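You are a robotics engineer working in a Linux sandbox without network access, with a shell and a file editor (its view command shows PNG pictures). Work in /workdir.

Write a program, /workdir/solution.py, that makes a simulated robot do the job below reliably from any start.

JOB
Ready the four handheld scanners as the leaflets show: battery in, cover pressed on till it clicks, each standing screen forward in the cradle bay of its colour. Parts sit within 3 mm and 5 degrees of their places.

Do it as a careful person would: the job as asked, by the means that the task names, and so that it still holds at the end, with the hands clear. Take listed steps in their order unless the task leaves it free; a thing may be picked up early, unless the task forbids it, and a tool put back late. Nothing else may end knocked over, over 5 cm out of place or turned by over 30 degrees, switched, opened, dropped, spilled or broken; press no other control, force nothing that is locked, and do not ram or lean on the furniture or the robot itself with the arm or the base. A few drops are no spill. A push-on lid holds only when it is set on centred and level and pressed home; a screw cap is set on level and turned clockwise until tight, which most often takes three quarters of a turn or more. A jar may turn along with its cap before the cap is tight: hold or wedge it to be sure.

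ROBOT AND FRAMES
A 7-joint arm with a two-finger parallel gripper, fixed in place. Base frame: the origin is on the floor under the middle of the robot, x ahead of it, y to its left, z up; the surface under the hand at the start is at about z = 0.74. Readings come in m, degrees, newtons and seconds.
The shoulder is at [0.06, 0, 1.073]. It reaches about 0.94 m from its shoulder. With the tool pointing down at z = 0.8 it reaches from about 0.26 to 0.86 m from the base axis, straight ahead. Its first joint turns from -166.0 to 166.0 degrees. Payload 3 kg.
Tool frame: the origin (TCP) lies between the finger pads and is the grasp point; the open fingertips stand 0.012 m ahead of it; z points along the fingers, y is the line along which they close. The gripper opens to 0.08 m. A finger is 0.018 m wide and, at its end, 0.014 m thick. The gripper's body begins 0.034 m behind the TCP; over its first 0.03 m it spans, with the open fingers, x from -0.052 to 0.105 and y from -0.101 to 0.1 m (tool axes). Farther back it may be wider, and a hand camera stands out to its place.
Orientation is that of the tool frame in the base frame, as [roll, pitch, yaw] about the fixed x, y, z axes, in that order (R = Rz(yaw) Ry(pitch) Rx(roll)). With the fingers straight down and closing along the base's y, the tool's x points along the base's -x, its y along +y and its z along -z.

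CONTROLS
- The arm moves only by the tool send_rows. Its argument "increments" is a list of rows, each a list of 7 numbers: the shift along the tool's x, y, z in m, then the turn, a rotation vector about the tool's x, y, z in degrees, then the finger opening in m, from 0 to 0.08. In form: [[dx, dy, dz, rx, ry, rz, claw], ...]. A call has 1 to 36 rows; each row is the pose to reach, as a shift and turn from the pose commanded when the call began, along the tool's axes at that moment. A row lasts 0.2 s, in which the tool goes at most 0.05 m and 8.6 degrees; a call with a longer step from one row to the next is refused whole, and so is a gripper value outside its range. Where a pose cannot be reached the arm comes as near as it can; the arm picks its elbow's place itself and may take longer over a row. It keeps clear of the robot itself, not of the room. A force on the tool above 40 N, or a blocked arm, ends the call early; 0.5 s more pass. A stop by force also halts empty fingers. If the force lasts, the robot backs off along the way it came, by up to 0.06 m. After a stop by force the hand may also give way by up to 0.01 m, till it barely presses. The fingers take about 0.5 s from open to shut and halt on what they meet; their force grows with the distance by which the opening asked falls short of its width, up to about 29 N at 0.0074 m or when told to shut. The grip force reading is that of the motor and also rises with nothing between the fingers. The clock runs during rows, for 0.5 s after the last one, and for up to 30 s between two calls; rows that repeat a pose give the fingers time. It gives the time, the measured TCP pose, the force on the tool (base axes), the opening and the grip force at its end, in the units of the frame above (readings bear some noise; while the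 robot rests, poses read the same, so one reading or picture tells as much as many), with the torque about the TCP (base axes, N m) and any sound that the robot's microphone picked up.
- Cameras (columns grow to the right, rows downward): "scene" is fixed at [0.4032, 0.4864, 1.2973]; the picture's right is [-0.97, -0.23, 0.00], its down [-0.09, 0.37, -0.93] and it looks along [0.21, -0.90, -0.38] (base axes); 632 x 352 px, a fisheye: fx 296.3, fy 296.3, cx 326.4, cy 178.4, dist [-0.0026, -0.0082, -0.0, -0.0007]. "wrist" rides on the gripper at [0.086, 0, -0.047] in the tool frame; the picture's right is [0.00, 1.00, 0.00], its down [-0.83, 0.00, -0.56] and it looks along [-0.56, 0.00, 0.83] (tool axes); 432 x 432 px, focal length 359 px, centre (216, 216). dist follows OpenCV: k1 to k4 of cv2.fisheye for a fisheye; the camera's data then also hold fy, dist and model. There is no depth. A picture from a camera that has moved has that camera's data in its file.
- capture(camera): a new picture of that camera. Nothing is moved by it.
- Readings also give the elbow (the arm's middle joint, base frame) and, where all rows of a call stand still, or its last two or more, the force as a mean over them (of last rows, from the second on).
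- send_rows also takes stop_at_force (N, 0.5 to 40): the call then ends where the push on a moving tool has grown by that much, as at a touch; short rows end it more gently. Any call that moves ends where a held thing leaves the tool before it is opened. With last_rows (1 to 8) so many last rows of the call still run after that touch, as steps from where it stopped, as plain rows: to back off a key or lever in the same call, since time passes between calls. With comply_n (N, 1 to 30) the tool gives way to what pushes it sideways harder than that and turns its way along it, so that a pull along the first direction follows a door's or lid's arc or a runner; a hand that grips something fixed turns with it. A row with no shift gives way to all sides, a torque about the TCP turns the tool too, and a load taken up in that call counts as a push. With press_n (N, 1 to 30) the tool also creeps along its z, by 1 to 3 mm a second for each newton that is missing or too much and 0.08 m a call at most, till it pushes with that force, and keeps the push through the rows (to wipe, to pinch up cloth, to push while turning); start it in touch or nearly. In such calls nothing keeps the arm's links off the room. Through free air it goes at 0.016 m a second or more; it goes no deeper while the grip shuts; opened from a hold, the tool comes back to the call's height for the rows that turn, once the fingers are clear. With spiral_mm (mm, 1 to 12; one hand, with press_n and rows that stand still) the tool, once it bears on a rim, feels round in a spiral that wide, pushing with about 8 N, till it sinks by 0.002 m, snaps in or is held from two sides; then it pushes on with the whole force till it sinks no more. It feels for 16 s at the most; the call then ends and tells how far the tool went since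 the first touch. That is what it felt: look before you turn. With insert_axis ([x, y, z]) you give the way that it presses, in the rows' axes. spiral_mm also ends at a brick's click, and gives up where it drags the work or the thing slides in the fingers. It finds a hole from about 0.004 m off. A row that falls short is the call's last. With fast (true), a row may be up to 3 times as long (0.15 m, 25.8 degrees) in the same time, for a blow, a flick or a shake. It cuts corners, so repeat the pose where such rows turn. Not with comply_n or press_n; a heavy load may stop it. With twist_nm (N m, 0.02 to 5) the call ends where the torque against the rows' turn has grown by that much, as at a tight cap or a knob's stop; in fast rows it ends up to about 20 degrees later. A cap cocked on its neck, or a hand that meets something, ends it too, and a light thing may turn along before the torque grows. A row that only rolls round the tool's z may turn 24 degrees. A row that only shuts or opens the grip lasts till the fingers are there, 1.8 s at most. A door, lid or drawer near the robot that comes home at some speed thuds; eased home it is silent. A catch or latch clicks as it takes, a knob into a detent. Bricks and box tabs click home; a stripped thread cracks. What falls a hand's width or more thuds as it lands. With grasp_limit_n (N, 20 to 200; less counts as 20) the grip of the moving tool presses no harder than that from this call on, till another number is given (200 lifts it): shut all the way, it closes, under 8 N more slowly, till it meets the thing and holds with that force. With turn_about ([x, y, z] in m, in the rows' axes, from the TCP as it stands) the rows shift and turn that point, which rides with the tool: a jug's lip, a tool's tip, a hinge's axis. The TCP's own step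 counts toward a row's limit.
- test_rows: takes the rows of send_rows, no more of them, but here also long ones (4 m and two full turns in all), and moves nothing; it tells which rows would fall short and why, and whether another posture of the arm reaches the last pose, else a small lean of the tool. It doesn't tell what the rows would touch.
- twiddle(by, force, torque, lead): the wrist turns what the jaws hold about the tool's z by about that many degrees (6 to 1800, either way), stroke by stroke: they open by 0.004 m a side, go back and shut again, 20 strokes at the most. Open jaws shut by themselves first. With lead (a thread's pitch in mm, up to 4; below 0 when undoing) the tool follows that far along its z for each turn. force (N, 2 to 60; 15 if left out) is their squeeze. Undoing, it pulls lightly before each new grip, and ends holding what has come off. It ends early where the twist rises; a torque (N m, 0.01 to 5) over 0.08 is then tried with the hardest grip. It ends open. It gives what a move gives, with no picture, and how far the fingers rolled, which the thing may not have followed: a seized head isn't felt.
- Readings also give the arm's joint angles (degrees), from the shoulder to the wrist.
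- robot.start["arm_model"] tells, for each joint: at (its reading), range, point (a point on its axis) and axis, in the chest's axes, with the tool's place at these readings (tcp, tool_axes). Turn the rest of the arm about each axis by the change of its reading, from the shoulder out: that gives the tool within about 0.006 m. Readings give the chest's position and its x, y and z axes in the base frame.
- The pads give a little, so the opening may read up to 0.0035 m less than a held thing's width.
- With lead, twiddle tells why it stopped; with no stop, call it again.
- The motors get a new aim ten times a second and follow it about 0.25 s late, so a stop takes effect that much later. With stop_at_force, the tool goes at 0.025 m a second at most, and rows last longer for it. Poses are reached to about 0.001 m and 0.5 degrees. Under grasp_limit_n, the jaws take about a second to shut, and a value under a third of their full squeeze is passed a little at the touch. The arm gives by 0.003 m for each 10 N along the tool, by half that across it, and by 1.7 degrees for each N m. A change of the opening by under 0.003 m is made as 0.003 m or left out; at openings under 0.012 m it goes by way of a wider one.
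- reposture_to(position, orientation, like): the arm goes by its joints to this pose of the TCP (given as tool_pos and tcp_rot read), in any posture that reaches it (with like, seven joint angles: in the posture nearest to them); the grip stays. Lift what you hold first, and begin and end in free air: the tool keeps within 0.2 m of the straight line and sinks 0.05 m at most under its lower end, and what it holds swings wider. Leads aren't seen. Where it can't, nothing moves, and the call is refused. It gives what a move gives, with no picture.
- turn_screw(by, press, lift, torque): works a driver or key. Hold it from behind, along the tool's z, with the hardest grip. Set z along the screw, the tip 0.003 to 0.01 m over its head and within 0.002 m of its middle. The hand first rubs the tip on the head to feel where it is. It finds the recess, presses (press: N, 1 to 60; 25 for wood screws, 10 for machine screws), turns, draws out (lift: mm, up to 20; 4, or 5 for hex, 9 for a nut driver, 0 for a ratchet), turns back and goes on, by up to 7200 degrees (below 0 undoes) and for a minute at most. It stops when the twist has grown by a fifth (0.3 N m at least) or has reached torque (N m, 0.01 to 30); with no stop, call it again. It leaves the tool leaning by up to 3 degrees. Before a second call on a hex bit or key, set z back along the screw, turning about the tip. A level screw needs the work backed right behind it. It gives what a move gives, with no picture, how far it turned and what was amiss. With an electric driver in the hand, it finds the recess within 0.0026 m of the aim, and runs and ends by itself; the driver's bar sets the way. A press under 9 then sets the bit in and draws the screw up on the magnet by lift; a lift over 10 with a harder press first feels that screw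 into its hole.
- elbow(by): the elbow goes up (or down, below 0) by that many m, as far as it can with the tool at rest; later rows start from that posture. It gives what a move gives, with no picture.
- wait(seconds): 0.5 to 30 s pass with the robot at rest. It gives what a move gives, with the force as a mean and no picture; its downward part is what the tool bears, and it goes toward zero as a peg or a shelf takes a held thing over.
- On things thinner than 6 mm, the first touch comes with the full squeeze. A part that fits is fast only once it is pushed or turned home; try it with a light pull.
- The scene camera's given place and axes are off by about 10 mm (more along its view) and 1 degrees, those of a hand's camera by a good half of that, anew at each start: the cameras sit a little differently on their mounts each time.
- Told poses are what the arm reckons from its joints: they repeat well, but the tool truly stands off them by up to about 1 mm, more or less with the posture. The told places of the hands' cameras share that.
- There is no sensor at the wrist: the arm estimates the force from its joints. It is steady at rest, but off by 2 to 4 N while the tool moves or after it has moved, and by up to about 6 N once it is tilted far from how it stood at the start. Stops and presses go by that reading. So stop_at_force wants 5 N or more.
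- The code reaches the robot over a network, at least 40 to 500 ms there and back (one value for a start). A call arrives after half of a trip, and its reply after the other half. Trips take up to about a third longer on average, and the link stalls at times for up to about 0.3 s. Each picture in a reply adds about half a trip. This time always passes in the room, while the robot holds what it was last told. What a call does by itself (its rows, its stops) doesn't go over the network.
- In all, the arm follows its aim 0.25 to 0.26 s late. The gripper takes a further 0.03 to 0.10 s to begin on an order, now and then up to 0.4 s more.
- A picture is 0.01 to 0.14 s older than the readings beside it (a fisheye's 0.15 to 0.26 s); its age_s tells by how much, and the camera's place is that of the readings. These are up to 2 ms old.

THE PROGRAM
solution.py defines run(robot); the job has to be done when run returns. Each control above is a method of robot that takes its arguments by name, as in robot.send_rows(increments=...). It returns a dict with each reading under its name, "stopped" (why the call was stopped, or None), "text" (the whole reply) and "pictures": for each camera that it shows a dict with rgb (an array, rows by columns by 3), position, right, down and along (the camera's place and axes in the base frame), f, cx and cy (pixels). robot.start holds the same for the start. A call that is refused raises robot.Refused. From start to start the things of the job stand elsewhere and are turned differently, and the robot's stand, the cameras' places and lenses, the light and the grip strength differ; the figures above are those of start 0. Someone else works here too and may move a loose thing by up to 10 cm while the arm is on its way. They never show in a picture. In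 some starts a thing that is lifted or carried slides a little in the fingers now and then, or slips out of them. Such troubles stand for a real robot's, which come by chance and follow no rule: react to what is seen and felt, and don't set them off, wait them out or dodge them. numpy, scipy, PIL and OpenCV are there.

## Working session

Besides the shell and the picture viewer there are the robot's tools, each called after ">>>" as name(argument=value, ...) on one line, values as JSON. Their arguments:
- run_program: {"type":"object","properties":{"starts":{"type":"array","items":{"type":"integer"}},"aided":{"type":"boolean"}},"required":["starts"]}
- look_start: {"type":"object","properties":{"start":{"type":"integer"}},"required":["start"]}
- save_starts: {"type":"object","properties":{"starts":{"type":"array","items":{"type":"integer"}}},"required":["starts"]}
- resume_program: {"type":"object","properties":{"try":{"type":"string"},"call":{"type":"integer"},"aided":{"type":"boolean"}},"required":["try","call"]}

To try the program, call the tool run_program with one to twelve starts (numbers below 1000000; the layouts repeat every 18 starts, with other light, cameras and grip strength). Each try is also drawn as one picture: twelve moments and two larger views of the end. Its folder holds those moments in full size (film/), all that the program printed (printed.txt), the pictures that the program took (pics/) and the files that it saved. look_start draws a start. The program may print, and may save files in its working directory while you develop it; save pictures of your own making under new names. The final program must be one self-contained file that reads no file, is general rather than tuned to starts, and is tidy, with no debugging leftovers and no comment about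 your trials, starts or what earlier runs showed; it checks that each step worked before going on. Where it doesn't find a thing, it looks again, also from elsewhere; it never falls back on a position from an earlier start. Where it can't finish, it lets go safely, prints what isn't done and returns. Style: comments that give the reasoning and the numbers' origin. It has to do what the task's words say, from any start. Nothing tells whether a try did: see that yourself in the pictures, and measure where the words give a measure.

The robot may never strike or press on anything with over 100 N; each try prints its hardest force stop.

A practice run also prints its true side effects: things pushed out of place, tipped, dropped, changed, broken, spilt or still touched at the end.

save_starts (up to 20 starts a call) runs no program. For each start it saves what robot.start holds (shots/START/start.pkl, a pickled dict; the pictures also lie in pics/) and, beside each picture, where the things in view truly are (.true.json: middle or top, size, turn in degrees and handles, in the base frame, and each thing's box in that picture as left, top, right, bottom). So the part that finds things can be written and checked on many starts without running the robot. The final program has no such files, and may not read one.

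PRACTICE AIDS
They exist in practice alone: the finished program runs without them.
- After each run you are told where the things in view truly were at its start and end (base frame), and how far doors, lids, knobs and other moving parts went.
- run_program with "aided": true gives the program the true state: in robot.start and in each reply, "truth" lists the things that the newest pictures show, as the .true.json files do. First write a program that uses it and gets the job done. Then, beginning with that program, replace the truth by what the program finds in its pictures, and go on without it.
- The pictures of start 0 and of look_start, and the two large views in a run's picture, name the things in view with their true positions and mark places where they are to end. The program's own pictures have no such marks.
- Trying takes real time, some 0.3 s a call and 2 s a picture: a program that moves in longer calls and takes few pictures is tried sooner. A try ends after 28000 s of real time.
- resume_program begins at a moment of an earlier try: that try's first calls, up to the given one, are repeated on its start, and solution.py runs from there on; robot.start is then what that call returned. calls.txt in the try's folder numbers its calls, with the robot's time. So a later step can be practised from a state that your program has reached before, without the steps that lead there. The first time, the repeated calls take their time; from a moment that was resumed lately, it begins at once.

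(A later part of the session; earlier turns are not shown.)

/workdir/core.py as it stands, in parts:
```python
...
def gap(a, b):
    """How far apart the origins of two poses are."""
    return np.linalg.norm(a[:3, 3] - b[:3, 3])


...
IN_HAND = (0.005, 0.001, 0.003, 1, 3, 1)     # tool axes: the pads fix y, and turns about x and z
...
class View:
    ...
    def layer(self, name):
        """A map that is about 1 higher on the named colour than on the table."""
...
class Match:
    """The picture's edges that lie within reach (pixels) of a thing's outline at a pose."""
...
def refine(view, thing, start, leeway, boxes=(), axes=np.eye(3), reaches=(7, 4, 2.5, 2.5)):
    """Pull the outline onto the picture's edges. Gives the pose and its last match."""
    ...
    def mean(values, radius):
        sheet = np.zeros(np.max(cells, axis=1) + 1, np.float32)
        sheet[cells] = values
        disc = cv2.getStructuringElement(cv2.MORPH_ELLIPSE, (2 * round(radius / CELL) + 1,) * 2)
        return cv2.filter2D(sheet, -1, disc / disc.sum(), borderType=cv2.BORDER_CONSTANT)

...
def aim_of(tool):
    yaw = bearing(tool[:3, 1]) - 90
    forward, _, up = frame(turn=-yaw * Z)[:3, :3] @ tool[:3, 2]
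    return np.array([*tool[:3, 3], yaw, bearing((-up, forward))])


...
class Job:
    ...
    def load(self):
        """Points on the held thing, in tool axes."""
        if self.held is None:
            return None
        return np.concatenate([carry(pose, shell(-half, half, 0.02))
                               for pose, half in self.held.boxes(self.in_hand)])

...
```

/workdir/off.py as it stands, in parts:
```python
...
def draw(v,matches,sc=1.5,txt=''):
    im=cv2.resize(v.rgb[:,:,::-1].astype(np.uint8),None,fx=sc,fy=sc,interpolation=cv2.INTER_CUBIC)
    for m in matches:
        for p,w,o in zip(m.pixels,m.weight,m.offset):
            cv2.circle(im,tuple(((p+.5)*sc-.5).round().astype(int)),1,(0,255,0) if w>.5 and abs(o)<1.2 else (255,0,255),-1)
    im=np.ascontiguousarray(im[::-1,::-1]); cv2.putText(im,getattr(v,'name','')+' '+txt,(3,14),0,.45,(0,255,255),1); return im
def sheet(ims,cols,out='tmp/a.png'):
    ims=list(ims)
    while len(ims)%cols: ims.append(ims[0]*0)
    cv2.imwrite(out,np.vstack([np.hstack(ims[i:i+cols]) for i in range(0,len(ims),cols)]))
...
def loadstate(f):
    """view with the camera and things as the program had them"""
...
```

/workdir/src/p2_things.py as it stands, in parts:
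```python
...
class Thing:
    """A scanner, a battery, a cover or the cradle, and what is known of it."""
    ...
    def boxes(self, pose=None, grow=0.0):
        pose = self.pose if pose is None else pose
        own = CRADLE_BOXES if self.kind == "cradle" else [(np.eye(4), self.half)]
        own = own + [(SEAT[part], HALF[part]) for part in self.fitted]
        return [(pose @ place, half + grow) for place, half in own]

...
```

>>> run_program(starts=[1,2,3,4], aided=true)

```text
start 1: the program ran to its end; ended at 663 s after 324 calls; force stops 0; side effects: none; picture: runs/014_start1/film.png
truly, at the start (base frame, m): yellow handheld scanner middle [0.593, -0.097, 0.752], turned 91.0 degrees; blue battery middle [0.479, 0.349, 0.748], turned -165.0 degrees; red handheld scanner middle [0.65, 0.147, 0.752], turned -98.0 degrees; blue battery middle [0.473, 0.1, 0.748], turned 12.0 degrees; green handheld scanner middle [0.567, -0.213, 0.752], turned 103.0 degrees; blue battery middle [0.795, 0.23, 0.748], turned -29.0 degrees; white handheld scanner middle [0.53, -0.009, 0.752], turned -81.0 degrees; blue battery middle [0.626, 0.383, 0.748], turned -124.0 degrees; black battery cover middle [0.592, -0.48, 0.746], turned 96.0 degrees; black battery cover middle [0.533, -0.371, 0.746], turned -6.0 degrees; black battery cover middle [0.731, -0.318, 0.746], turned -152.0 degrees; black battery cover middle [0.715, -0.501, 0.746], turned -47.0 degrees
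truly, at the end (base frame, m): yellow handheld scanner middle [0.78, 0.082, 0.831], turned 90.0 degrees; red handheld scanner middle [0.78, -0.007, 0.831], turned 90.0 degrees; green handheld scanner middle [0.78, -0.094, 0.831], turned 90.0 degrees; white handheld scanner middle [0.78, -0.182, 0.831], turned 90.0 degrees; black battery cover middle [0.798, 0.082, 0.835], turned 90.0 degrees

start 2: the program ran to its end; ended at 11 s after 6 calls; force stops 0; side effects: none; picture: runs/014_start2/film.png
truly, at the start (base frame, m): yellow handheld scanner middle [0.327, 0.386, 0.752], turned -168.0 degrees; blue battery middle [0.126, 0.795, 0.748], turned 146.0 degrees; red handheld scanner middle [0.237, 0.565, 0.752], turned 146.0 degrees; blue battery middle [0.059, 0.701, 0.748], turned -145.0 degrees; green handheld scanner middle [0.455, 0.229, 0.752], turned 93.0 degrees; blue battery middle [0.193, 0.686, 0.748], turned -146.0 degrees; white handheld scanner middle [0.36, 0.658, 0.752], turned 54.0 degrees; blue battery middle [0.214, 0.765, 0.748], turned 69.0 degrees; black battery cover middle [0.657, 0.374, 0.746], turned 133.0 degrees; black battery cover middle [0.745, 0.207, 0.746], turned 129.0 degrees; black battery cover middle [0.567, 0.471, 0.746], turned 26.0 degrees; black battery cover middle [0.732, 0.33, 0.746], turned 74.0 degrees
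truly, at the end (base frame, m): yellow handheld scanner middle [0.327, 0.386, 0.752], turned -168.0 degrees; blue battery middle [0.126, 0.795, 0.748], turned 146.0 degrees; red handheld scanner middle [0.237, 0.565, 0.752], turned 146.0 degrees; blue battery middle [0.059, 0.701, 0.748], turned -145.0 degrees; green handheld scanner middle [0.455, 0.229, 0.752], turned 93.0 degrees; blue battery middle [0.193, 0.686, 0.748], turned -146.0 degrees; white handheld scanner middle [0.36, 0.658, 0.752], turned 54.0 degrees; blue battery middle [0.214, 0.765, 0.748], turned 69.0 degrees; black battery cover middle [0.657, 0.374, 0.746], turned 133.0 degrees; black battery cover middle [0.745, 0.207, 0.746], turned 129.0 degrees; black battery cover middle [0.567, 0.471, 0.746], turned 26.0 degrees; black battery cover middle [0.732, 0.33, 0.746], turned 74.0 degrees
Stopped: the arm does not get to its aim.
Not done: the yellow scanner (no battery, no cover, not in its bay).
Not done: the red scanner (no battery, no cover, not in its bay).
Not done: the green scanner (no battery, no cover, not in its bay).
Not done: the white scanner (no battery, no cover, not in its bay).

start 3: the program ran to its end; ended at 769 s after 412 calls; force stops 0; side effects: hh red is still touched; picture: runs/014_start3/film.png
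truly, at the start (base frame, m): yellow handheld scanner middle [0.468, -0.126, 0.752], turned -167.0 degrees; blue battery middle [0.728, 0.393, 0.748], turned -173.0 degrees; red handheld scanner middle [0.449, 0.383, 0.752], turned 112.0 degrees; blue battery middle [0.715, 0.524, 0.748], turned 150.0 degrees; green handheld scanner middle [0.636, 0.008, 0.752], turned 90.0 degrees; blue battery middle [0.513, 0.521, 0.748], turned 179.0 degrees; white handheld scanner middle [0.608, 0.127, 0.752], turned -2.0 degrees; blue battery middle [0.566, 0.336, 0.748], turned 1.0 degrees; black battery cover middle [0.679, -0.091, 0.746], turned 153.0 degrees; black battery cover middle [0.686, -0.288, 0.746], turned 13.0 degrees; black battery cover middle [0.503, 0.046, 0.746], turned 136.0 degrees; black battery cover middle [0.775, -0.167, 0.746], turned -91.0 degrees
truly, at the end (base frame, m): yellow handheld scanner middle [0.781, 0.281, 0.831], turned 90.0 degrees; red handheld scanner middle [0.405, 0.319, 0.939], turned 133.0 degrees; green handheld scanner middle [0.636, 0.008, 0.752], turned 90.0 degrees; white handheld scanner middle [0.574, 0.167, 0.752], turned 18.0 degrees; black battery cover middle [0.416, 0.329, 0.951], turned 133.0 degrees; black battery cover middle [0.572, 0.171, 0.77], turned 18.0 degrees; black battery cover middle [0.775, -0.167, 0.746], turned -91.0 degrees
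Setback: the battery has slid in the fingers.
Setback: the battery has slid in the fingers.
Setback: the battery has slid in the fingers.
Setback: the battery has slid in the fingers.
Setback: the battery has slid in the fingers.
Setback: the battery has slid in the fingers.
Setback: the fingers met something beside the cover.
Setback: the cover is no longer where it was.
Setback: the yellow scanner hangs at the wrong angle for its bay.
Setback: the yellow scanner hangs at the wrong angle for its bay.
Setback: the red scanner hangs at the wrong angle for its bay.
Setback: the arm does not get to its aim.
Setback: the arm does not get to its aim.
Setback: the arm does not get to its aim.
Setback: the arm does not get to its aim.
Setback: the arm does not get to its aim.
Setback: the arm does not get to its aim.
Setback: the arm does not get to its aim.
Setback: the arm does not get to its aim.
Setback: the arm does not get to its aim.
Not done: the red scanner (not in its bay).
Not done: the green scanner (no battery, no cover, not in its bay).
Not done: the white scanner (not in its bay).

start 4: the program ran to its end; ended at 16 s after 13 calls; force stops 0; side effects: none; picture: runs/014_start4/film.png
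truly, at the start (base frame, m): yellow handheld scanner middle [0.543, 0.414, 0.752], turned 112.0 degrees; blue battery middle [0.346, 0.575, 0.748], turned -80.0 degrees; red handheld scanner middle [0.38, 0.738, 0.752], turned -25.0 degrees; blue battery middle [0.288, 0.424, 0.748], turned 160.0 degrees; green handheld scanner middle [0.713, 0.323, 0.752], turned 124.0 degrees; blue battery middle [0.252, 0.654, 0.748], turned 156.0 degrees; white handheld scanner middle [0.433, 0.524, 0.752], turned 151.0 degrees; blue battery middle [0.167, 0.725, 0.748], turned 19.0 degrees; black battery cover middle [0.421, 0.234, 0.746], turned 88.0 degrees; black battery cover middle [0.646, 0.21, 0.746], turned 45.0 degrees; black battery cover middle [0.372, 0.326, 0.746], turned 45.0 degrees; black battery cover middle [0.816, 0.16, 0.746], turned 56.0 degrees
truly, at the end (base frame, m): yellow handheld scanner middle [0.543, 0.414, 0.752], turned 112.0 degrees; blue battery middle [0.346, 0.575, 0.748], turned -80.0 degrees; red handheld scanner middle [0.38, 0.738, 0.752], turned -25.0 degrees; blue battery middle [0.288, 0.424, 0.748], turned 160.0 degrees; green handheld scanner middle [0.713, 0.323, 0.752], turned 124.0 degrees; blue battery middle [0.252, 0.654, 0.748], turned 156.0 degrees; white handheld scanner middle [0.433, 0.524, 0.752], turned 151.0 degrees; blue battery middle [0.167, 0.725, 0.748], turned 19.0 degrees; black battery cover middle [0.421, 0.234, 0.746], turned 88.0 degrees; black battery cover middle [0.646, 0.21, 0.746], turned 45.0 degrees; black battery cover middle [0.372, 0.326, 0.746], turned 45.0 degrees; black battery cover middle [0.816, 0.16, 0.746], turned 56.0 degrees
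Stopped: the arm does not get to its aim.
Not done: the yellow scanner (no battery, no cover, not in its bay).
Not done: the red scanner (no battery, no cover, not in its bay).
Not done: the green scanner (no battery, no cover, not in its bay).
Not done: the white scanner (no battery, no cover, not in its bay).
```

```bash
cd /workdir; cut -c1-260 runs/014_start2/log.txt; cut -c1-260 runs/014_start4/log.txt | tail -9; python3 - <<'EOF'
import pickle
for n in range(18):
    d=pickle.load(open('/workdir/shots/%d/start.pkl'%n,'rb')); print(n,d['tool_pos'],d['tcp_rot'],d['joint angles'])
EOF
```

```text
GET_BEARINGS cpu 0
   c1 elbo 0 {'by': 0.3} t 1.7 [-26.7, 479.9, 1078.7] F [2.4, -0.1, -0.1] o 0.0801 0.0 q [90, -11, 10, 129, 2, 61, 99] ['out of reach, approached as far as the arm can: row 1']
   c2 send 18  t 6.0 [-12.8, 403.2, 1040.4] F [0.1, -0.3, 0.1] o 0.0801 0.1 q [100, -22, 0, 146, 0, 55, 0] ['mean force: [0.01, -0.32, 0.31]']
  LOOK v001 c3
   c4 send 8  t 9.2 [-130.6, 362.9, 1039.9] F [1.5, 0.3, 0.2] o 0.0801 0.1 q [155, -27, -36, 146, -18, 58, 14] ["out of reach, approached as far as the arm can: row 5 (row 5: the arm would meet the robot's body; short by 0.018 m and 2.0 degrees)"]
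   c5 send 2  t 10.1 [-130.6, 362.9, 1039.8] F [1.6, 0.3, 0.0] o 0.0801 0.0 q [155, -27, -36, 146, -18, 58, 14] ["out of reach, approached as far as the arm can: row 1 (row 1: the arm would meet the robot's body; short by 0.018 m and 3.0 degrees)"]
   c6 send 2  t 11.0 [-130.6, 362.9, 1039.8] F [1.4, 0.2, 0.2] o 0.0801 0.0 q [155, -27, -36, 146, -18, 58, 14] ["out of reach, approached as far as the arm can: row 1 (row 1: the arm would meet the robot's body; short by 0.018 m and 3.0 degrees)"]
!! SETBACK the arm does not get to its aim
END cpu 0
   c7 elbo 0 {'by': 0.3} t 7.8 [118.4, 405.3, 1039.9] F [-0.4, 1.8, -0.7] o 0.08 0.0 q [69, -22, 12, 147, 6, 55, -4] ['out of reach, approached as far as the arm can: row 1']
   c8 send 8  t 10.0 [-24.8, 401.1, 1039.3] F [-0.6, 1.9, -1.2] o 0.08 0.0 q [80, -24, 21, 146, 10, 56, -8] ['mean force: [-1.25, 2.05, -1.08]']
  LOOK v004 c9
   c10 elbo 0 {'by': 0.3} t 11.0 [-24.8, 401.1, 1039.4] F [-0.6, 2.2, -1.1] o 0.08 0.1 q [80, -24, 21, 146, 10, 56, -8] ['out of reach, approached as far as the arm can: row 1']
   c11 send 8  t 14.1 [-132.0, 362.0, 1039.6] F [0.2, 1.4, -0.3] o 0.08 0.0 q [156, -27, -37, 146, -19, 58, 15] ["out of reach, approached as far as the arm can: row 5 (row 5: the arm would meet the robot's body; short by 0.028 m and 4.0 degrees)"]
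   c12 send 2  t 15.0 [-131.8, 362.1, 1039.6] F [0.0, 1.5, -0.3] o 0.08 0.1 q [156, -27, -37, 146, -19, 58, 15] ["out of reach, approached as far as the arm can: row 1 (row 1: the arm would meet the robot's body; short by 0.028 m and 4.0 degrees)"]
   c13 send 2  t 15.8 [-131.8, 362.1, 1039.6] F [0.0, 1.4, -0.4] o 0.08 0.1 q [156, -27, -37, 146, -19, 58, 15] ["out of reach, approached as far as the arm can: row 1 (row 1: the arm would meet the robot's body; short by 0.029 m and 4.0 degrees)"]
!! SETBACK the arm does not get to its aim
END cpu 0
0 [0.4411, 0.0168, 1.035] [-180.0, 0.0, 180.0] [2.5, -26.9, 0.0, 151.5, 0.0, 55.4, 2.6]
1 [0.4252, 0.2336, 1.0922] [-180.0, 0.0, 180.0] [31.8, -20.7, 0.7, 137.4, 0.3, 63.3, 32.4]
2 [-0.0267, 0.4798, 1.0788] [-180.0, -0.1, 180.0] [53.4, -14.9, 44.2, 129.1, 11.8, 62.2, 91.1]
3 [0.4156, -0.0948, 1.0275] [-180.0, 0.0, 180.0] [-13.7, -29.0, -1.2, 154.3, -0.7, 54.7, -14.4]
4 [0.3837, 0.2905, 1.0786] [180.0, 0.0, -180.0] [41.6, -19.8, 0.3, 138.5, 0.1, 61.2, 41.8]
5 [0.0017, 0.4251, 1.0168] [179.9, 0.0, -180.0] [53.8, -22.3, 43.1, 144.5, 18.8, 53.6, 83.3]
6 [0.4043, -0.2676, 1.0321] [180.0, 0.0, 179.9] [10.0, -23.7, -46.0, 141.9, -20.2, 56.7, -22.1]
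7 [0.372, 0.3117, 1.0325] [-180.0, 0.0, -179.9] [44.4, -15.6, 0.5, 141.8, 0.2, 53.8, 44.8]
8 [0.401, 0.0117, 1.0166] [-180.0, 0.0, 179.9] [1.7, -33.6, 0.3, 159.5, 0.2, 54.1, 1.9]
9 [0.4065, 0.2419, 1.0742] [-180.0, 0.0, 179.9] [34.4, -21.8, 0.5, 141.0, 0.2, 60.8, 34.8]
10 [0.3719, 0.4184, 1.0129] [180.0, 0.0, 180.0] [52.8, -0.5, 0.5, 128.3, 0.0, 52.3, 53.3]
11 [0.3611, 0.1523, 1.0955] [179.8, 0.0, -179.9] [25.2, -39.6, 1.4, 151.5, 1.1, 68.0, 25.7]
12 [0.426, 0.2317, 1.0237] [180.0, 0.0, -180.0] [32.4, -16.3, 0.0, 143.8, 0.0, 52.5, 32.3]
13 [0.396, 0.2805, 1.0052] [180.0, 0.0, -180.0] [38.9, -13.8, 0.9, 144.5, 0.3, 49.3, 39.7]
14 [0.4201, -0.0276, 1.0242] [180.0, 0.0, 179.9] [-3.1, -30.1, -1.3, 155.7, -0.8, 54.4, -3.7]
15 [0.3672, 0.3169, 1.0566] [180.0, 0.0, -179.9] [45.8, -17.3, 0.1, 139.6, 0.0, 57.7, 45.8]
16 [0.0383, 0.3751, 1.0448] [179.9, 0.0, -180.0] [68.1, -31.5, 24.3, 151.1, 14.5, 58.8, 81.5]
17 [0.346, 0.3027, 1.0934] [179.9, 0.0, 179.9] [51.2, -24.0, -4.2, 140.1, -1.9, 63.8, 48.3]
```

```bash
cd /workdir; grep -vE '^   c|LOOK|^MEASURE|measure_scanner|^FETCH|^REACH|^LINE|^CHECK|^SEEK|^SET_DOWN' runs/014_start3/log.txt | sed -E 's/ cpu [0-9]+//; s/-> measure_hold \(True, \([^)]*\), /   slid /' | cut -c1-170 | head -120
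```

```text
GET_BEARINGS
CALIBRATE
  -> calibrate (([-1.7, -0.3, 4.2], [0.3, 0.1, -0.3]), (0.7407915355734491))
  -> get_bearings ([], ([780.3, 149.5, 740.8], [0.0, 0.0, 0.0]), {'yellow': 0.132, 'red': 0.044, 'green': -0.044, 'white': -0.132})
  -> seek []
FIT yellow scanner battery
  -> lower [0.4, -0.3, 0.1] [-0.13, -0.0]
  -> reach_for ([0.608, 33.559, 0.762, 57.476, 0.0], (0.052), (0.038))
    fit measure_hold battery q 0.97 seen 0.54 d ([0.0, -0.2, -0.3], [0.2, 1.1, 0.4]) ('T', 'blue batt', [0.2, -0.9, 0.7], 13.0, 0)
     slid ([0.0, -0.2, -0.3], [0.2, 1.1, 0.4]))
    fit measure_hold battery q 0.78 seen 0.64 d ([0.3, -0.3, 0.3], [-0.0, -0.5, -0.2]) ('T', 'blue batt', [0.1, -0.7, 0.5], 13.0, 1)
     slid ([0.3, -0.5, -0.1], [0.1, 0.7, 0.2]))
  -> lower [0.1, -0.3, 1.7] [0.04, -0.36]
    fit check_seat battery q 0.84 seen 0.80 d ([0.3, -0.0, -0.0], [0.0, -0.3, -0.1]) ('T', 'blue batt', [0.3, 0.3, 1.4], 13.0, 0)
FIT red scanner battery
  -> lower [0.4, 0.2, -0.6] [-0.04, -0.1]
  -> reach_for ([0.69, 48.948, 0.762, 40.59, 0.0], (0.052), (0.038))
    fit measure_hold battery q 0.95 seen 0.62 d ([0.2, -0.1, -0.6], [0.5, 3.1, 1.1]) ('T', 'blue batt', [-0.4, -0.1, -0.7], 112.0, 0)
     slid ([0.2, -0.1, -0.6], [0.5, 3.1, 1.1]))
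    fit measure_hold battery q 0.66 seen 0.68 d ([1.3, -0.4, -0.5], [0.1, 2.8, -0.9]) ('T', 'blue batt', [0.6, -0.3, -1.2], 111.0, 3)
     slid ([1.5, -0.4, -1.2], [0.6, 5.9, 0.3]))
    fit measure_hold battery q 0.54 seen 0.84 d ([-0.4, -0.1, -0.5], [-0.2, -0.2, -0.0]) ('T', 'blue batt', [0.5, -0.0, -1.5], 112.0, 6)
     slid ([2.5, -0.6, -1.7], [0.4, 6.2, 0.3]))
!! SETBACK the battery has slid in the fingers
RECOVER
  -> seek []
FIT red scanner battery
    fit measure_hold battery q 1.00 seen 0.62 d ([-1.8, 0.8, 0.6], [0.2, -3.1, 0.8]) ('T', 'blue batt', [-0.1, 0.7, -1.0], 124.0, 6)
     slid ([0.8, 0.2, -0.9], [0.7, 3.1, 1.1]))
  -> lower [0.4, 0.3, 2.1] [-0.01, 0.07]
  -> lower [-0.5, 0.1, -0.1] [-0.05, -0.1]
  -> reach_for ([0.775, 30.468, 0.762, 66.878, 0.0], (0.052), (0.038))
    fit measure_hold battery q 0.71 seen 0.84 d ([0.5, -0.3, -1.9], [0.3, 5.7, 0.3]) ('T', 'blue batt', [-0.2, -0.4, -1.6], 112.0, 0)
     slid ([0.5, -0.3, -1.9], [0.3, 5.7, 0.3]))
    fit measure_hold battery q 0.58 seen 0.84 d ([0.2, -0.0, -0.2], [0.0, -0.2, -0.2]) ('T', 'blue batt', [0.3, 0.4, -1.1], 112.0, 6)
     slid ([0.6, -0.3, -2.1], [0.3, 5.6, 0.1]))
  -> lower [-0.1, 0.0, 1.7] [-0.32, -0.28]
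    fit check_seat battery q 0.79 seen 0.80 d ([0.8, 0.1, 1.1], [0.6, -0.6, -0.7]) ('T', 'blue batt', [0.0, -0.7, 2.5], 112.0, 0)
FIT green scanner battery
  -> lower [0.0, -0.3, 0.0] [0.12, 0.2]
  -> reach_for ([0.54, 33.921, 0.762, -1.14, 0.0], (0.052), (0.038))
    fit measure_hold battery q 0.76 seen 0.72 d ([-0.9, -0.1, -1.9], [0.0, 5.7, 0.3]) ('T', 'blue batt', [-0.0, 0.1, -1.1], 90.0, 0)
     slid ([-0.9, -0.1, -1.9], [0.0, 5.7, 0.3]))
    fit measure_hold battery q 0.75 seen 0.86 d ([0.2, -0.2, -0.2], [-0.0, 0.9, 0.0]) ('T', 'blue batt', [0.4, 0.3, -1.4], 90.0, 5)
     slid ([-0.7, -0.3, -2.1], [0.0, 6.6, 0.3]))
!! SETBACK the battery has slid in the fingers
RECOVER
  -> seek []
FIT green scanner battery
SHIFT battery
    fit measure_hold battery q 0.70 seen 0.78 d ([0.5, 0.6, 0.2], [-0.1, -1.0, -0.1]) ('T', 'blue batt', [1.0, -0.4, -1.1], 72.0, 6)
     slid ([-0.2, 0.3, -2.0], [-0.1, 5.5, 0.2]))
  -> lower [-0.1, -0.7, 2.8] [-0.0, 0.25]
  -> lower [-0.2, 0.2, -0.3] [-0.02, 0.1]
  -> reach_for ([0.839, 38.609, 0.758, 20.87, 18.0], (0.052), (0.038))
    fit measure_hold battery q 0.66 seen 0.94 d ([0.8, -0.2, -1.2], [-0.1, 1.3, 0.4]) ('T', 'blue batt', [1.0, 0.2, -0.6], 120.0, 0)
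     slid ([3.5, 0.7, -8.9], [-0.3, 15.1, -0.2]))
    fit measure_hold battery q 0.82 seen 1.00 d ([0.8, 0.1, 0.6], [0.1, -0.1, 0.1]) ('T', 'blue batt', [4.9, 3.5, -6.8], 120.0, 15)
     slid ([4.3, 0.8, -8.5], [-0.2, 15.0, -0.1]))
  -> lower [0.0, 0.0, -0.4] [-0.09, 0.13]
  -> lower [-0.2, 0.1, 0.0] [0.08, 0.1]
  -> reach_for ([0.538, 29.908, 0.762, 12.215, 0.0], (0.052), (0.038))
    fit measure_hold battery q 0.73 seen 0.72 d ([-0.4, -0.1, -2.1], [0.0, 5.8, 0.2]) ('T', 'blue batt', [0.6, -0.1, -0.8], 90.0, 0)
     slid ([-0.4, -0.1, -2.1], [0.0, 5.8, 0.2]))
    fit measure_hold battery q 0.76 seen 0.74 d ([-0.2, 0.3, 0.1], [0.1, 0.7, 0.1]) ('T', 'blue batt', [0.2, 0.7, -1.2], 90.0, 6)
     slid ([-0.6, 0.2, -2.0], [0.1, 6.4, 0.3]))
!! SETBACK the battery has slid in the fingers
RECOVER
  -> seek []
FIT green scanner battery
    fit measure_hold battery q 0.74 seen 0.82 d ([0.5, -0.4, -0.4], [0.1, -0.7, -0.1]) ('T', 'blue batt', [0.9, 0.0, -1.1], 115.0, 6)
     slid ([-0.1, -0.2, -2.5], [0.2, 5.7, 0.2]))
  -> lower [0.1, 0.3, 2.2] [0.15, -0.05]
  -> lower [-0.4, 0.1, -0.3] [-0.04, -0.1]
  -> reach_for ([0.539, -18.092, 0.762, 0.029, 0.0], (0.052), (0.038))
    fit measure_hold battery q 0.75 seen 0.86 d ([-0.4, -0.3, -1.4], [0.1, 5.8, 0.2]) ('T', 'blue batt', [-0.0, -0.1, -0.6], 90.0, 0)
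     slid ([-0.4, -0.3, -1.4], [0.1, 5.8, 0.2]))
    fit measure_hold battery q 0.75 seen 0.76 d ([0.3, 0.1, -0.2], [0.3, 0.3, 0.1]) ('T', 'blue batt', [0.6, 0.3, -1.1], 90.0, 6)
     slid ([-0.1, -0.2, -1.6], [0.4, 6.2, 0.3]))
!! SETBACK the battery has slid in the fingers
RECOVER
  -> seek []
FIT green scanner battery
    fit measure_hold battery q 0.73 seen 0.70 d ([0.4, 0.1, -0.5], [-0.0, -0.5, -0.0]) ('T', 'blue batt', [1.2, 0.1, -1.1], 72.0, 6)
     slid ([0.3, -0.1, -2.2], [0.3, 5.7, 0.3]))
  -> lower [-0.1, -0.3, 2.2] [0.06, 0.14]
  -> lower [0.6, -0.2, -0.1] [0.16, 0.1]
  -> reach_for ([0.499, 25.963, 0.762, 0.082, 0.0], (0.052), (0.038))
    fit measure_hold battery q 0.76 seen 0.72 d ([-0.9, 0.1, -1.7], [0.2, 5.7, 0.1]) ('T', 'blue batt', [0.1, -0.1, -1.3], 90.0, 0)
     slid ([-0.9, 0.1, -1.7], [0.2, 5.7, 0.1]))
    fit measure_hold battery q 0.74 seen 0.72 d ([0.1, -0.2, -0.3], [0.2, 0.7, 0.1]) ('T', 'blue batt', [0.5, 0.5, -1.4], 90.0, 6)
     slid ([-0.8, -0.0, -2.1], [0.4, 6.4, 0.1]))
!! SETBACK the battery has slid in the fingers
RECOVER
  -> seek []
FIT green scanner battery
    fit measure_hold battery q 0.74 seen 0.84 d ([-0.2, -0.4, -0.0], [-0.2, -1.0, -0.0]) ('T', 'blue batt', [0.3, -0.6, -1.0], 116.0, 6)
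     slid ([-1.0, -0.5, -2.1], [0.3, 5.4, 0.1]))
  -> lower [-0.0, -0.1, 2.4] [-0.1, 0.33]
  -> lower [0.4, 0.7, 0.0] [0.11, -0.1]
  -> reach_for ([0.539, -18.04, 0.762, -0.072, 0.0], (0.052), (0.038))
    fit measure_hold battery q 0.76 seen 0.72 d ([-0.4, -0.0, -1.7], [0.0, 5.5, 0.2]) ('T', 'blue batt', [0.3, 0.3, -1.3], 90.0, 0)
     slid ([-0.4, -0.0, -1.7], [0.0, 5.5, 0.2]))
    fit measure_hold battery q 0.76 seen 0.74 d ([0.1, -0.2, -0.2], [0.1, 0.5, -0.1]) ('T', 'blue batt', [0.7, 0.4, -1.1], 90.0, 6)
     slid ([-0.3, -0.2, -1.9], [0.1, 6.0, 0.1]))
!! SETBACK the battery has slid in the fingers
FIT white scanner battery
    fit measure_hold battery q 0.74 seen 0.84 d ([0.6, -0.1, 0.0], [-0.0, -1.1, -0.2]) ('T', 'blue batt', [1.2, -0.6, -1.1], 72.0, 6)
     slid ([0.3, -0.3, -1.9], [0.1, 4.9, -0.1]))
  -> lower [0.4, -0.5, 2.4] [0.03, -0.0]
  -> lower [-0.0, 0.3, 0.3] [0.04, -0.0]
  -> reach_for ([0.499, 25.976, 0.762, -0.415, 0.0], (0.052), (0.038))
    fit measure_hold battery q 1.00 seen 0.68 d ([-1.5, -0.6, -0.1], [-0.0, 0.2, -0.1]) ('T', 'blue batt', [0.4, -0.7, 0.1], 177.0, 0)
     slid ([-1.5, -0.6, -0.1], [-0.0, 0.2, -0.1]))
    fit measure_hold battery q 1.00 seen 0.68 d ([-0.5, 0.3, -0.7], [-0.1, -0.1, -0.0]) ('T', 'blue batt', [-0.2, -0.9, -0.2], 178.0, 0)
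     slid ([-2.0, -0.4, -0.8], [-0.1, 0.1, -0.1]))
  -> lower [0.4, -0.7, 1.5] [0.15, 0.27]
    fit check_seat battery q 1.00 seen 0.76 d ([0.8, -0.4, -1.2], [-0.0, -0.1, -0.2]) ('T', 'blue batt', [0.3, -0.4, 0.8], 178.0, 0)
FIT yellow scanner cover
  -> lower [-0.1, -0.2, -0.3] [0.17, -0.0]
```

```bash
cd /workdir; grep -n -B3 'battery q 0.76 seen 0.72\|battery q 0.71 seen 0.84\|battery q 0.66 seen 0.68' runs/014_start3/log.txt | grep LOOK; cat > t6.py <<'EOF'
from off import *
ims=[]
for n in sys.argv[2:]:
    v,b=loadstate(sys.argv[1]+'/v%03d.pkl'%int(n)); t=Thing(v.heldname)
    m0=Match(v,t,v.tool@v.in_hand,2.5)
    p,m=refine(v,t,v.tool@v.in_hand,IN_HAND,(),v.tool[:3,:3])
    v.rgb=255*(v.rgb/255)**.7
    ims.append(draw(v,[m],2,'q%.2f'%(m.quality))[:500,130:730])
    L=v.layer(t.colour); ims.append(cv2.cvtColor(cv2.resize(np.clip(L*200+30,0,255).astype(np.uint8),None,fx=2,fy=2)[::-1,::-1],cv2.COLOR_GRAY2BGR)[:500,130:730])
sheet(ims[::2]+ims[1::2],len(ims)//2)
EOF
```

```text
105-  LOOK v023 c71
145-  LOOK v027 c89
177-  LOOK v031 c103
325-  LOOK v046 c173
365-  LOOK v050 c191
```

```bash
cd /workdir; python3 t6.py runs/014_start3 23 27 31
```

```text
(no output)
```

View /workdir/tmp/a.png

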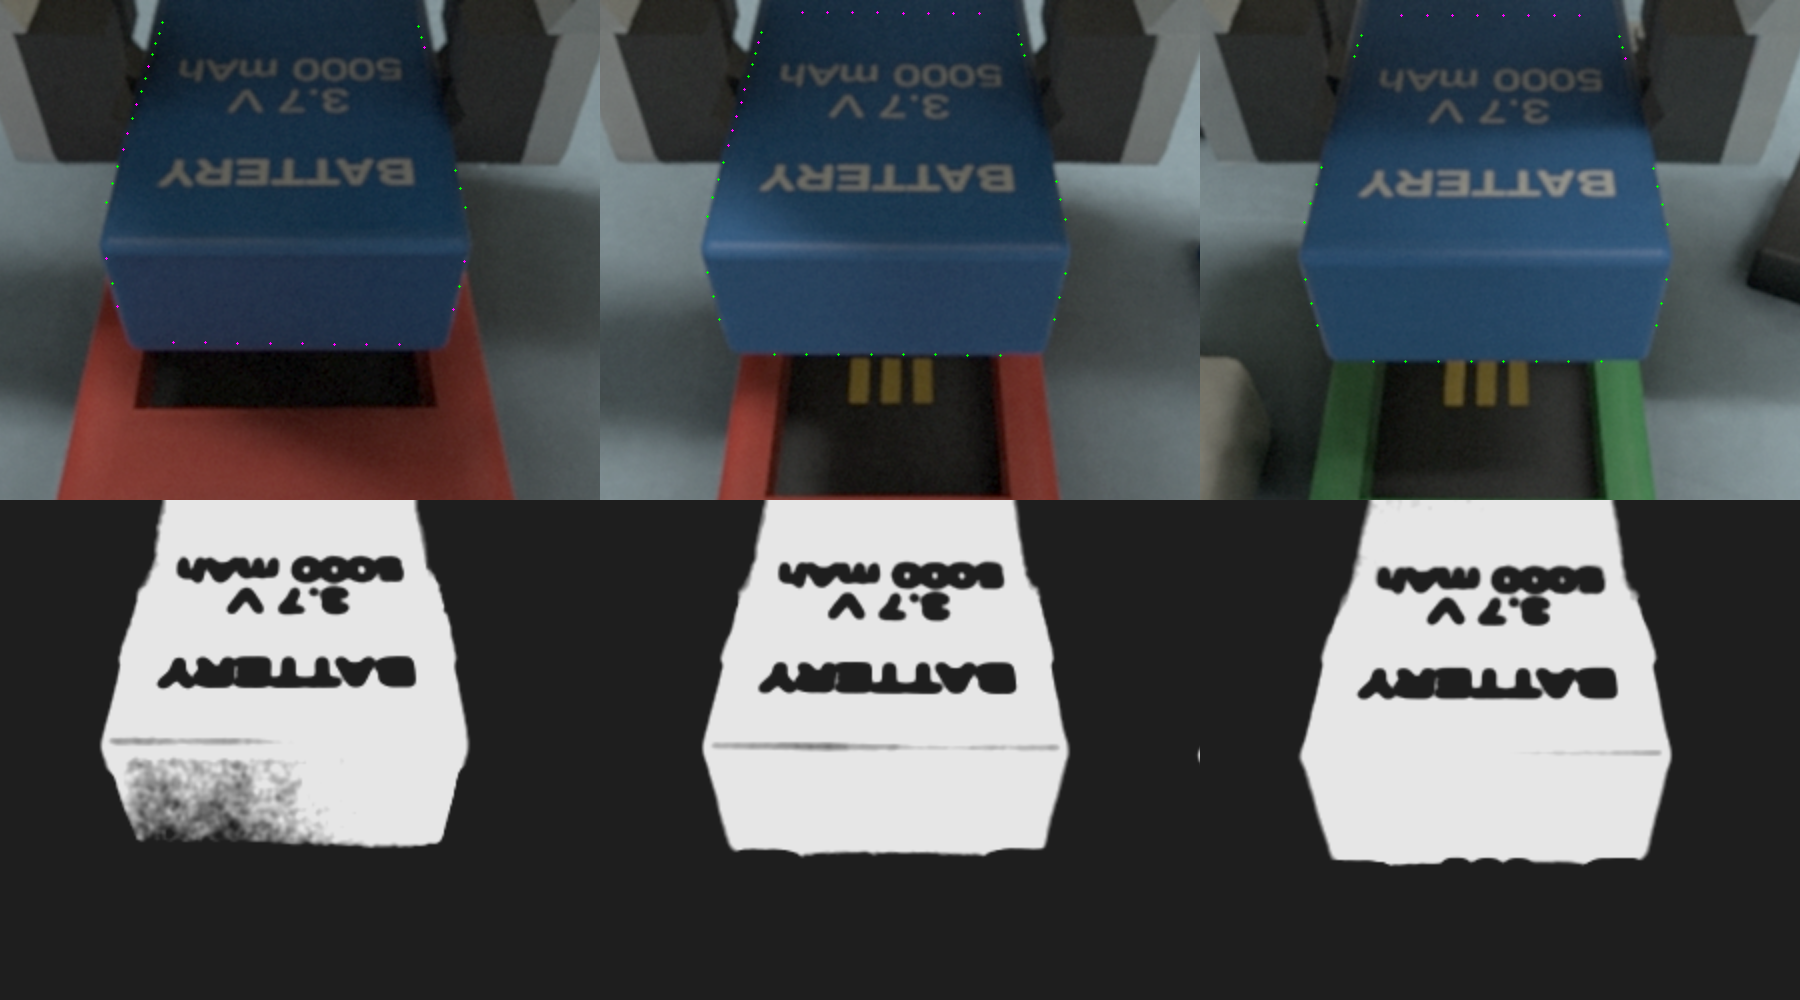

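```bash
cd /workdir; cat > t8.py <<'EOF'
from off import *
res={}
modes={'free':IN_HAND,'nopitch':(.005,.001,.003,0,0,1),'zsmall':(.005,.001,.0002,0,0,1),'fixed':(.005,.001,0,0,0,1),'fixed_noyaw':(.005,.001,0,0,0,0)}
for run in sys.argv[1:]:
  last=None
  for f in sorted(glob.glob(run+'/v*.pkl')):
    v,b=loadstate(f)
    if v.heldname not in('battery','cover'): last=None; continue
    if last is None: last=v.in_hand
    t=Thing(v.heldname)
    if abs(last[0,0])<.9 or abs(last[2,2])<.999 or abs(aim_of(v.tool)[4])>1: continue
    near=lambda p,name:min([x for x in v.truth if name in x['name']],key=lambda x:np.linalg.norm(p[:3,3]-x['centre']))
    tp=near(v.tool@last,'blue' if t.kind=='battery' else 'cover')
    if tp['tilt']>1: continue
    s=min(b.scanners,key=lambda s:gap(s.pose,v.tool))
    if gap(s.pose,v.tool)>.09: continue
    ps,ms=refine(v,s,s.pose,(.02,.02,.001,0,0,20),b.boxes([s])+t.boxes(v.tool@last,.002)); es=ps[:3,3]-near(ps,'scanner')['centre']
    for k,lw in modes.items():
        p,m=refine(v,t,v.tool@last,lw,(),v.tool[:3,:3]); e=v.tool[:3,:3].T@(p[:3,3]-tp['centre']-es)*1000
        res.setdefault((run[-10:],t.kind,k),[]).append([*e,m.quality])
for k,r in res.items():
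    r=np.array(r); print(k,len(r),'mean',r.mean(0).round(2),'sd',r.std(0).round(2),'qmin %.2f'%r[:,3].min())
EOF
python3 t8.py runs/011_start0 runs/014_start1 runs/014_start3
```

```text
('011_start0', 'battery', 'free') 8 mean [-0.03 -0.35  0.43  0.91] sd [0.42 0.46 0.22 0.06] qmin 0.82
('011_start0', 'battery', 'nopitch') 8 mean [-0.   -0.35  0.41  0.89] sd [0.44 0.46 0.24 0.07] qmin 0.80
('011_start0', 'battery', 'zsmall') 8 mean [ 0.12 -0.37  0.27  0.9 ] sd [0.5  0.45 0.33 0.07] qmin 0.82
('011_start0', 'battery', 'fixed') 8 mean [ 0.22 -0.42  0.17  0.9 ] sd [0.57 0.43 0.45 0.06] qmin 0.83
('011_start0', 'battery', 'fixed_noyaw') 8 mean [ 0.21 -0.32  0.17  0.91] sd [0.56 0.48 0.45 0.05] qmin 0.86
('011_start0', 'cover', 'free') 10 mean [ 0.06 -0.09  0.42  0.84] sd [0.2  0.67 0.2  0.11] qmin 0.71
('011_start0', 'cover', 'nopitch') 10 mean [ 0.1  -0.1   0.48  0.83] sd [0.2  0.68 0.26 0.11] qmin 0.70
('011_start0', 'cover', 'zsmall') 10 mean [ 0.05 -0.12  0.49  0.83] sd [0.33 0.67 0.36 0.11] qmin 0.67
('011_start0', 'cover', 'fixed') 10 mean [ 0.06 -0.17  0.47  0.81] sd [0.46 0.65 0.49 0.1 ] qmin 0.60
('011_start0', 'cover', 'fixed_noyaw') 10 mean [ 0.06 -0.14  0.47  0.81] sd [0.46 0.65 0.49 0.11] qmin 0.60
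('014_start1', 'battery', 'free') 8 mean [0.35 0.13 0.42 0.78] sd [0.62 0.68 0.26 0.05] qmin 0.70
('014_start1', 'battery', 'nopitch') 8 mean [0.5  0.13 0.32 0.78] sd [0.59 0.68 0.31 0.07] qmin 0.69
('014_start1', 'battery', 'zsmall') 8 mean [ 1.12  0.28 -0.27  0.74] sd [0.55 0.61 0.51 0.11] qmin 0.57
('014_start1', 'battery', 'fixed') 8 mean [ 1.32  0.12 -0.5   0.73] sd [0.62 0.8  0.51 0.13] qmin 0.50
('014_start1', 'battery', 'fixed_noyaw') 8 mean [ 1.35  0.19 -0.5   0.68] sd [0.52 0.65 0.51 0.15] qmin 0.39
('014_start1', 'cover', 'free') 10 mean [-0.41  0.26  0.25  0.7 ] sd [1.29 0.5  0.3  0.11] qmin 0.45
('014_start1', 'cover', 'nopitch') 10 mean [-0.48  0.26  0.23  0.68] sd [1.21 0.49 0.29 0.11] qmin 0.44
('014_start1', 'cover', 'zsmall') 10 mean [-0.45  0.26  0.2   0.68] sd [1.25 0.49 0.34 0.12] qmin 0.44
('014_start1', 'cover', 'fixed') 10 mean [-0.46  0.27  0.18  0.69] sd [1.32 0.48 0.4  0.11] qmin 0.44
('014_start1', 'cover', 'fixed_noyaw') 10 mean [-0.42  0.24  0.18  0.67] sd [1.27 0.49 0.4  0.11] qmin 0.45
('014_start3', 'battery', 'free') 11 mean [0.24 0.11 1.97 0.83] sd [0.51 0.33 0.81 0.11] qmin 0.71
('014_start3', 'battery', 'nopitch') 11 mean [ 0.15 -0.03  0.79  0.82] sd [0.54 0.33 0.38 0.1 ] qmin 0.71
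('014_start3', 'battery', 'zsmall') 11 mean [ 0.13 -0.03  0.82  0.81] sd [0.64 0.32 0.38 0.1 ] qmin 0.71
('014_start3', 'battery', 'fixed') 11 mean [ 0.11 -0.    0.83  0.82] sd [0.73 0.29 0.43 0.09] qmin 0.71
('014_start3', 'battery', 'fixed_noyaw') 11 mean [ 0.12 -0.03  0.83  0.82] sd [0.73 0.27 0.43 0.08] qmin 0.74
('014_start3', 'cover', 'free') 6 mean [-0.12  0.01  0.8   0.76] sd [0.26 0.29 0.16 0.09] qmin 0.58
('014_start3', 'cover', 'nopitch') 6 mean [-0.14  0.01  0.72  0.76] sd [0.27 0.28 0.26 0.08] qmin 0.58
('014_start3', 'cover', 'zsmall') 6 mean [-0.28  0.02  1.02  0.78] sd [0.24 0.31 0.3  0.07] qmin 0.63
('014_start3', 'cover', 'fixed') 6 mean [-0.46  0.06  1.28  0.75] sd [0.27 0.38 0.29 0.07] qmin 0.64
('014_start3', 'cover', 'fixed_noyaw') 6 mean [-0.47  0.04  1.28  0.75] sd [0.27 0.39 0.29 0.07] qmin 0.66
```

```bash
cd /workdir; grep -vE '^   c|LOOK|^MEASURE|measure_scanner|^FETCH|^LINE|^CHECK|^SEEK' runs/014_start3/log.txt | sed -E 's/ cpu [0-9]+//; s/-> measure_hold \(True, (\([^)]*\)), .*/   hand \1/' | cut -c1-170 | awk '/FIT red scanner cover/{p=1} p' | grep -v 'fit measure_hold cover\|hand .*\[-\?1[78]..., -\?[0-3]\..,' | head -90
```

```text
FIT red scanner cover
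REACH_FOR cover
  -> lower [-0.3, 0.3, 9.5] [0.2, 0.1]
!! SETBACK the fingers met something beside the cover
RECOVER
  -> seek []
FIT red scanner cover
REACH_FOR cover
    fit contradicted cover q 0.07 seen 1.00 d ([6.4, 9.9, 0.0], [0.0, 0.0, 17.0]) ('T', 'black bat', [45.4, -5.3, 1.3], 171.0, 0)
!! SETBACK the cover is no longer where it was
RECOVER
  -> seek []
FIT red scanner cover
REACH_FOR cover
  -> lower [0.3, 0.0, -0.2] [-0.02, -0.1]
  -> reach_for ([0.574, -7.619, 0.755, 88.638, 0.0], (0.06), (0.046))
  -> lower [0.5, -0.1, 2.9] [-0.18, 0.19]
    fit check_seat cover q 1.00 seen 1.00 d ([-0.1, -0.1, -0.2], [0.3, -0.1, -0.2]) ('T', 'black bat', [0.7, -0.7, 1.1], 112.0, 0)
FIT white scanner cover
REACH_FOR cover
  -> lower [-0.2, -0.2, -0.4] [0.19, 0.0]
  -> reach_for ([0.69, -24.673, 0.755, -52.414, 0.0], (0.06), (0.046))
  -> lower [0.5, -0.1, 2.8] [0.03, 0.1]
    fit check_seat cover q 0.95 seen 1.00 d ([-0.1, -0.1, -0.9], [-0.1, 0.1, 0.2]) ('T', 'black bat', [0.9, -0.6, 1.2], -2.0, 0)
SHIFT white scanner
REACH_FOR white scanner
  -> lower [-0.5, -0.1, -0.2] [-0.25, -0.1]
  -> reach_for ([0.564, 13.068, 0.757, -105.217, 0.0], (0.0694), (0.0554))
SET_DOWN
    fit measure_hold white scanner q 0.72 seen 0.59 d ([-0.0, -0.6, 0.1], [0.3, -0.2, 0.7]) ('T', 'white han', [0.9, 0.3, 0.6], 19.0, 0)
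  -> lower [0.5, -0.0, 2.2] [0.01, 0.26]
DOCK yellow scanner
RAISE_UP yellow scanner
REACH_FOR yellow scanner
  -> lower [0.5, -0.1, -0.1] [0.11, -0.2]
  -> reach_for ([0.456, -22.809, 0.754, 125.295, 0.0], (0.0694), (0.0554))
    fit measure_hold yellow scanner q 0.12 seen 0.90 d ([-3.7, -0.1, 7.4], [0.1, 2.5, -0.1]) ('T', 'yellow ha', [2.1, -10.3, -16.3], -168.0, 36)
     hand ([-15.5, -0.3, 53.5], [-179.8, 68.4, 0.2])
!! SETBACK the yellow scanner hangs at the wrong angle for its bay
RECOVER
  -> seek []
DOCK yellow scanner
RAISE_UP yellow scanner
REACH_FOR yellow scanner
SET_DOWN
    fit measure_hold yellow scanner q 0.75 seen 0.90 d ([-1.6, -0.1, 0.6], [0.4, -0.3, 0.1]) ('T', 'yellow ha', [0.5, -0.8, 0.5], 146.0, 1)
     hand ([-16.7, -0.2, 54.8], [-179.6, 68.7, -0.1])
    fit contradicted green scanner q 0.72 seen 1.00 d ([0.3, 0.3, 0.3], [0.0, 0.0, -0.1]) ('T', 'green han', [0.2, -0.5, 1.1], 90.0, 0)
    fit contradicted white scanner q 0.71 seen 0.91 d ([8.7, -6.7, -1.4], [-0.0, 0.0, 1.4]) ('T', 'white han', [3.8, 10.1, -0.6], 18.0, 0)
  -> lower [-0.3, 0.2, -0.2] [-0.2, 0.1]
  -> lower [0.1, -0.1, 0.6] [-0.09, 0.0]
  -> reach_for ([0.503, -39.917, 0.754, 95.504, 0.0], (0.0694), (0.0554))
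    fit measure_hold yellow scanner q 0.57 seen 0.89 d ([0.8, 0.2, 15.1], [0.7, 9.7, 0.5]) ('T', 'yellow ha', [-0.1, 0.6, -0.2], 145.0, 46)
     hand ([-5.6, -0.2, 58.2], [177.4, 80.3, -3.2])
!! SETBACK the yellow scanner hangs at the wrong angle for its bay
RECOVER
  -> seek []
DOCK yellow scanner
RAISE_UP yellow scanner
REACH_FOR yellow scanner
SET_DOWN
    fit measure_hold yellow scanner q 0.77 seen 0.89 d ([2.0, 0.5, 0.3], [-0.5, 1.4, -0.3]) ('T', 'yellow ha', [1.0, -0.4, 1.7], 145.0, 88)
     hand ([-5.5, -0.7, 56.2], [178.9, 78.8, -1.2])
  -> lower [0.1, -0.4, 3.2] [-0.1, 0.05]
    fit contradicted yellow scanner q 0.81 seen 1.00 d ([-0.1, 0.3, 1.3], [0.3, -0.0, 0.0]) ('T', 'yellow ha', [1.6, -0.1, 0.5], 146.0, 90)
  -> lower [-0.6, -0.1, 0.0] [-0.17, 0.2]
  -> reach_for ([0.501, -33.882, 0.868, 90.052, 0.0], (0.0694), (0.0554))
    fit measure_hold yellow scanner q 0.16 seen 0.89 d ([0.0, -0.4, 7.3], [0.0, 0.6, -0.3]) ('T', 'yellow ha', [1.2, 1.2, -5.9], 146.0, 57)
     hand ([-0.2, -0.4, 52.3], [-13.8, 89.9, 166.2])
    fit measure_hold yellow scanner q 0.91 seen 0.87 d ([-0.2, -0.2, 0.1], [-0.1, -0.4, 0.0]) ('T', 'yellow ha', [0.4, 0.5, 0.9], 90.0, 90)
     hand ([-0.2, -0.2, 52.5], [-3.1, 89.4, 177.0])
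    fit dock cradle q 1.00 seen 0.63 d ([0.4, 0.3, 0.0], [0.0, 0.0, -0.1]) ('T', 'yellow ha', [0.7, -131.3, -131.2], 90.0, 90)
  -> lower [0.8, -0.2, 3.6] [0.06, -0.08]
    fit check_berth yellow scanner q 0.99 seen 0.83 d ([0.5, 0.9, 0.2], [-0.1, -0.4, -0.1]) ('T', 'yellow ha', [-0.1, -0.2, 1.1], 90.0, 90)
DOCK red scanner
RAISE_UP red scanner
REACH_FOR red scanner
  -> lower [0.5, 0.6, 0.1] [-0.06, -0.1]
  -> reach_for ([0.499, 46.744, 0.754, -24.587, 0.0], (0.0694), (0.0554))
    fit measure_hold red scanner q 0.13 seen 0.89 d ([-0.8, 0.3, 1.0], [0.3, -0.1, 0.0]) ('T', 'red handh', [-18.1, -7.1, -22.0], 112.0, 32)
     hand ([-20.5, -0.6, 51.1], [-179.4, 64.6, 0.4])
!! SETBACK the red scanner hangs at the wrong angle for its bay
RECOVER
  -> seek []
DOCK red scanner
RAISE_UP red scanner
REACH_FOR red scanner
SET_DOWN
!! SETBACK the arm does not get to its aim
RECOVER
```

```bash
cd /workdir; cat > t9.py <<'EOF'
import pickle,sys,numpy as np
for run in sys.argv[1:]:
    c=pickle.load(open(run+'/calls.pkl','rb')); prev=None; out=[]
    for n,k,r in c:
        if n!='send_rows': continue
        cl=k['increments'][-1][-1]
        if 0.05<cl<0.0556 and r['finger_force']>0.5 or (cl==0 and r['opening']>0.053 and prev!=0): out.append('%s%.1f>%.1f,%.1fN%s'%('\n' if cl==0 and prev>0.06 else '',cl*1000,r['opening']*1000,r['finger_force'],'*' if len(k['increments'])>5 else ''))
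        prev=cl
    print(run,' | '.join(out))
EOF
python3 t9.py runs/014_start1 runs/014_start3; grep -A12 RAISE_UP runs/014_start1/log.txt | grep -A1 'fit measure_hold' | cut -c1-150;  grep -A22 RAISE_UP runs/014_start1/log.txt | grep 'fit measure_hold' | cut -c1-150
```

```text
runs/014_start1 
0.0>57.4,32.2N | 
0.0>65.8,31.2N | 
0.0>56.0,32.2N | 
0.0>56.0,31.6N | 53.4>56.0,13.4N | 54.4>56.0,6.5N | 54.4>56.0,7.1N* | 0.0>56.0,31.4N | 
0.0>56.0,32.1N | 53.4>56.0,13.4N | 54.4>56.0,7.0N | 54.4>56.0,6.6N* | 0.0>56.0,32.5N | 
0.0>56.0,31.6N | 53.4>56.0,13.1N | 54.4>56.0,6.4N | 54.4>56.0,6.4N* | 0.0>56.0,31.4N | 
0.0>56.0,31.6N | 53.4>56.0,12.3N | 54.4>56.0,7.1N | 54.4>56.0,6.5N* | 0.0>56.0,31.6N
runs/014_start3 
0.0>56.0,25.0N | 
0.0>56.0,24.9N | 53.4>56.0,9.5N | 53.4>56.0,9.6N* | 0.0>56.0,24.9N | 
0.0>56.0,24.4N | 53.4>56.0,9.8N | 53.4>56.0,10.0N* | 0.0>56.0,24.4N | 
0.0>56.0,25.4N | 53.4>56.0,10.6N | 54.1>56.0,5.3N | 53.4>56.0,10.0N | 53.4>56.0,9.4N* | 0.0>56.0,24.7N | 
0.0>56.0,24.7N | 53.4>56.0,9.9N | 53.4>56.0,9.9N* | 0.0>56.0,24.5N
    fit measure_hold yellow scanner q 0.91 seen 0.91 d ([0.6, -0.2, -9.4], [0.2, -8.0, -0.1]) ('T', 'yellow ha', [-0.1, 0.6, 0.5], 90.0, 66)
    fit measure_hold red scanner q 0.88 seen 0.89 d ([1.2, -0.3, -4.6], [-0.0, -5.2, -0.1]) ('T', 'red handh', [-0.9, -0.5, -0.2], -69.0, 62)
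    fit measure_hold green scanner q 0.93 seen 0.90 d ([1.3, -0.1, -7.4], [0.1, -7.1, -0.2]) ('T', 'green han', [0.3, 0.3, 0.7], 103.0, 65)
    fit measure_hold white scanner q 0.58 seen 0.89 d ([4.6, -1.6, -3.1], [2.1, 0.1, 2.1]) ('T', 'blue batt', [6.4, -0.8, -2.3], -82.0, 66)
```

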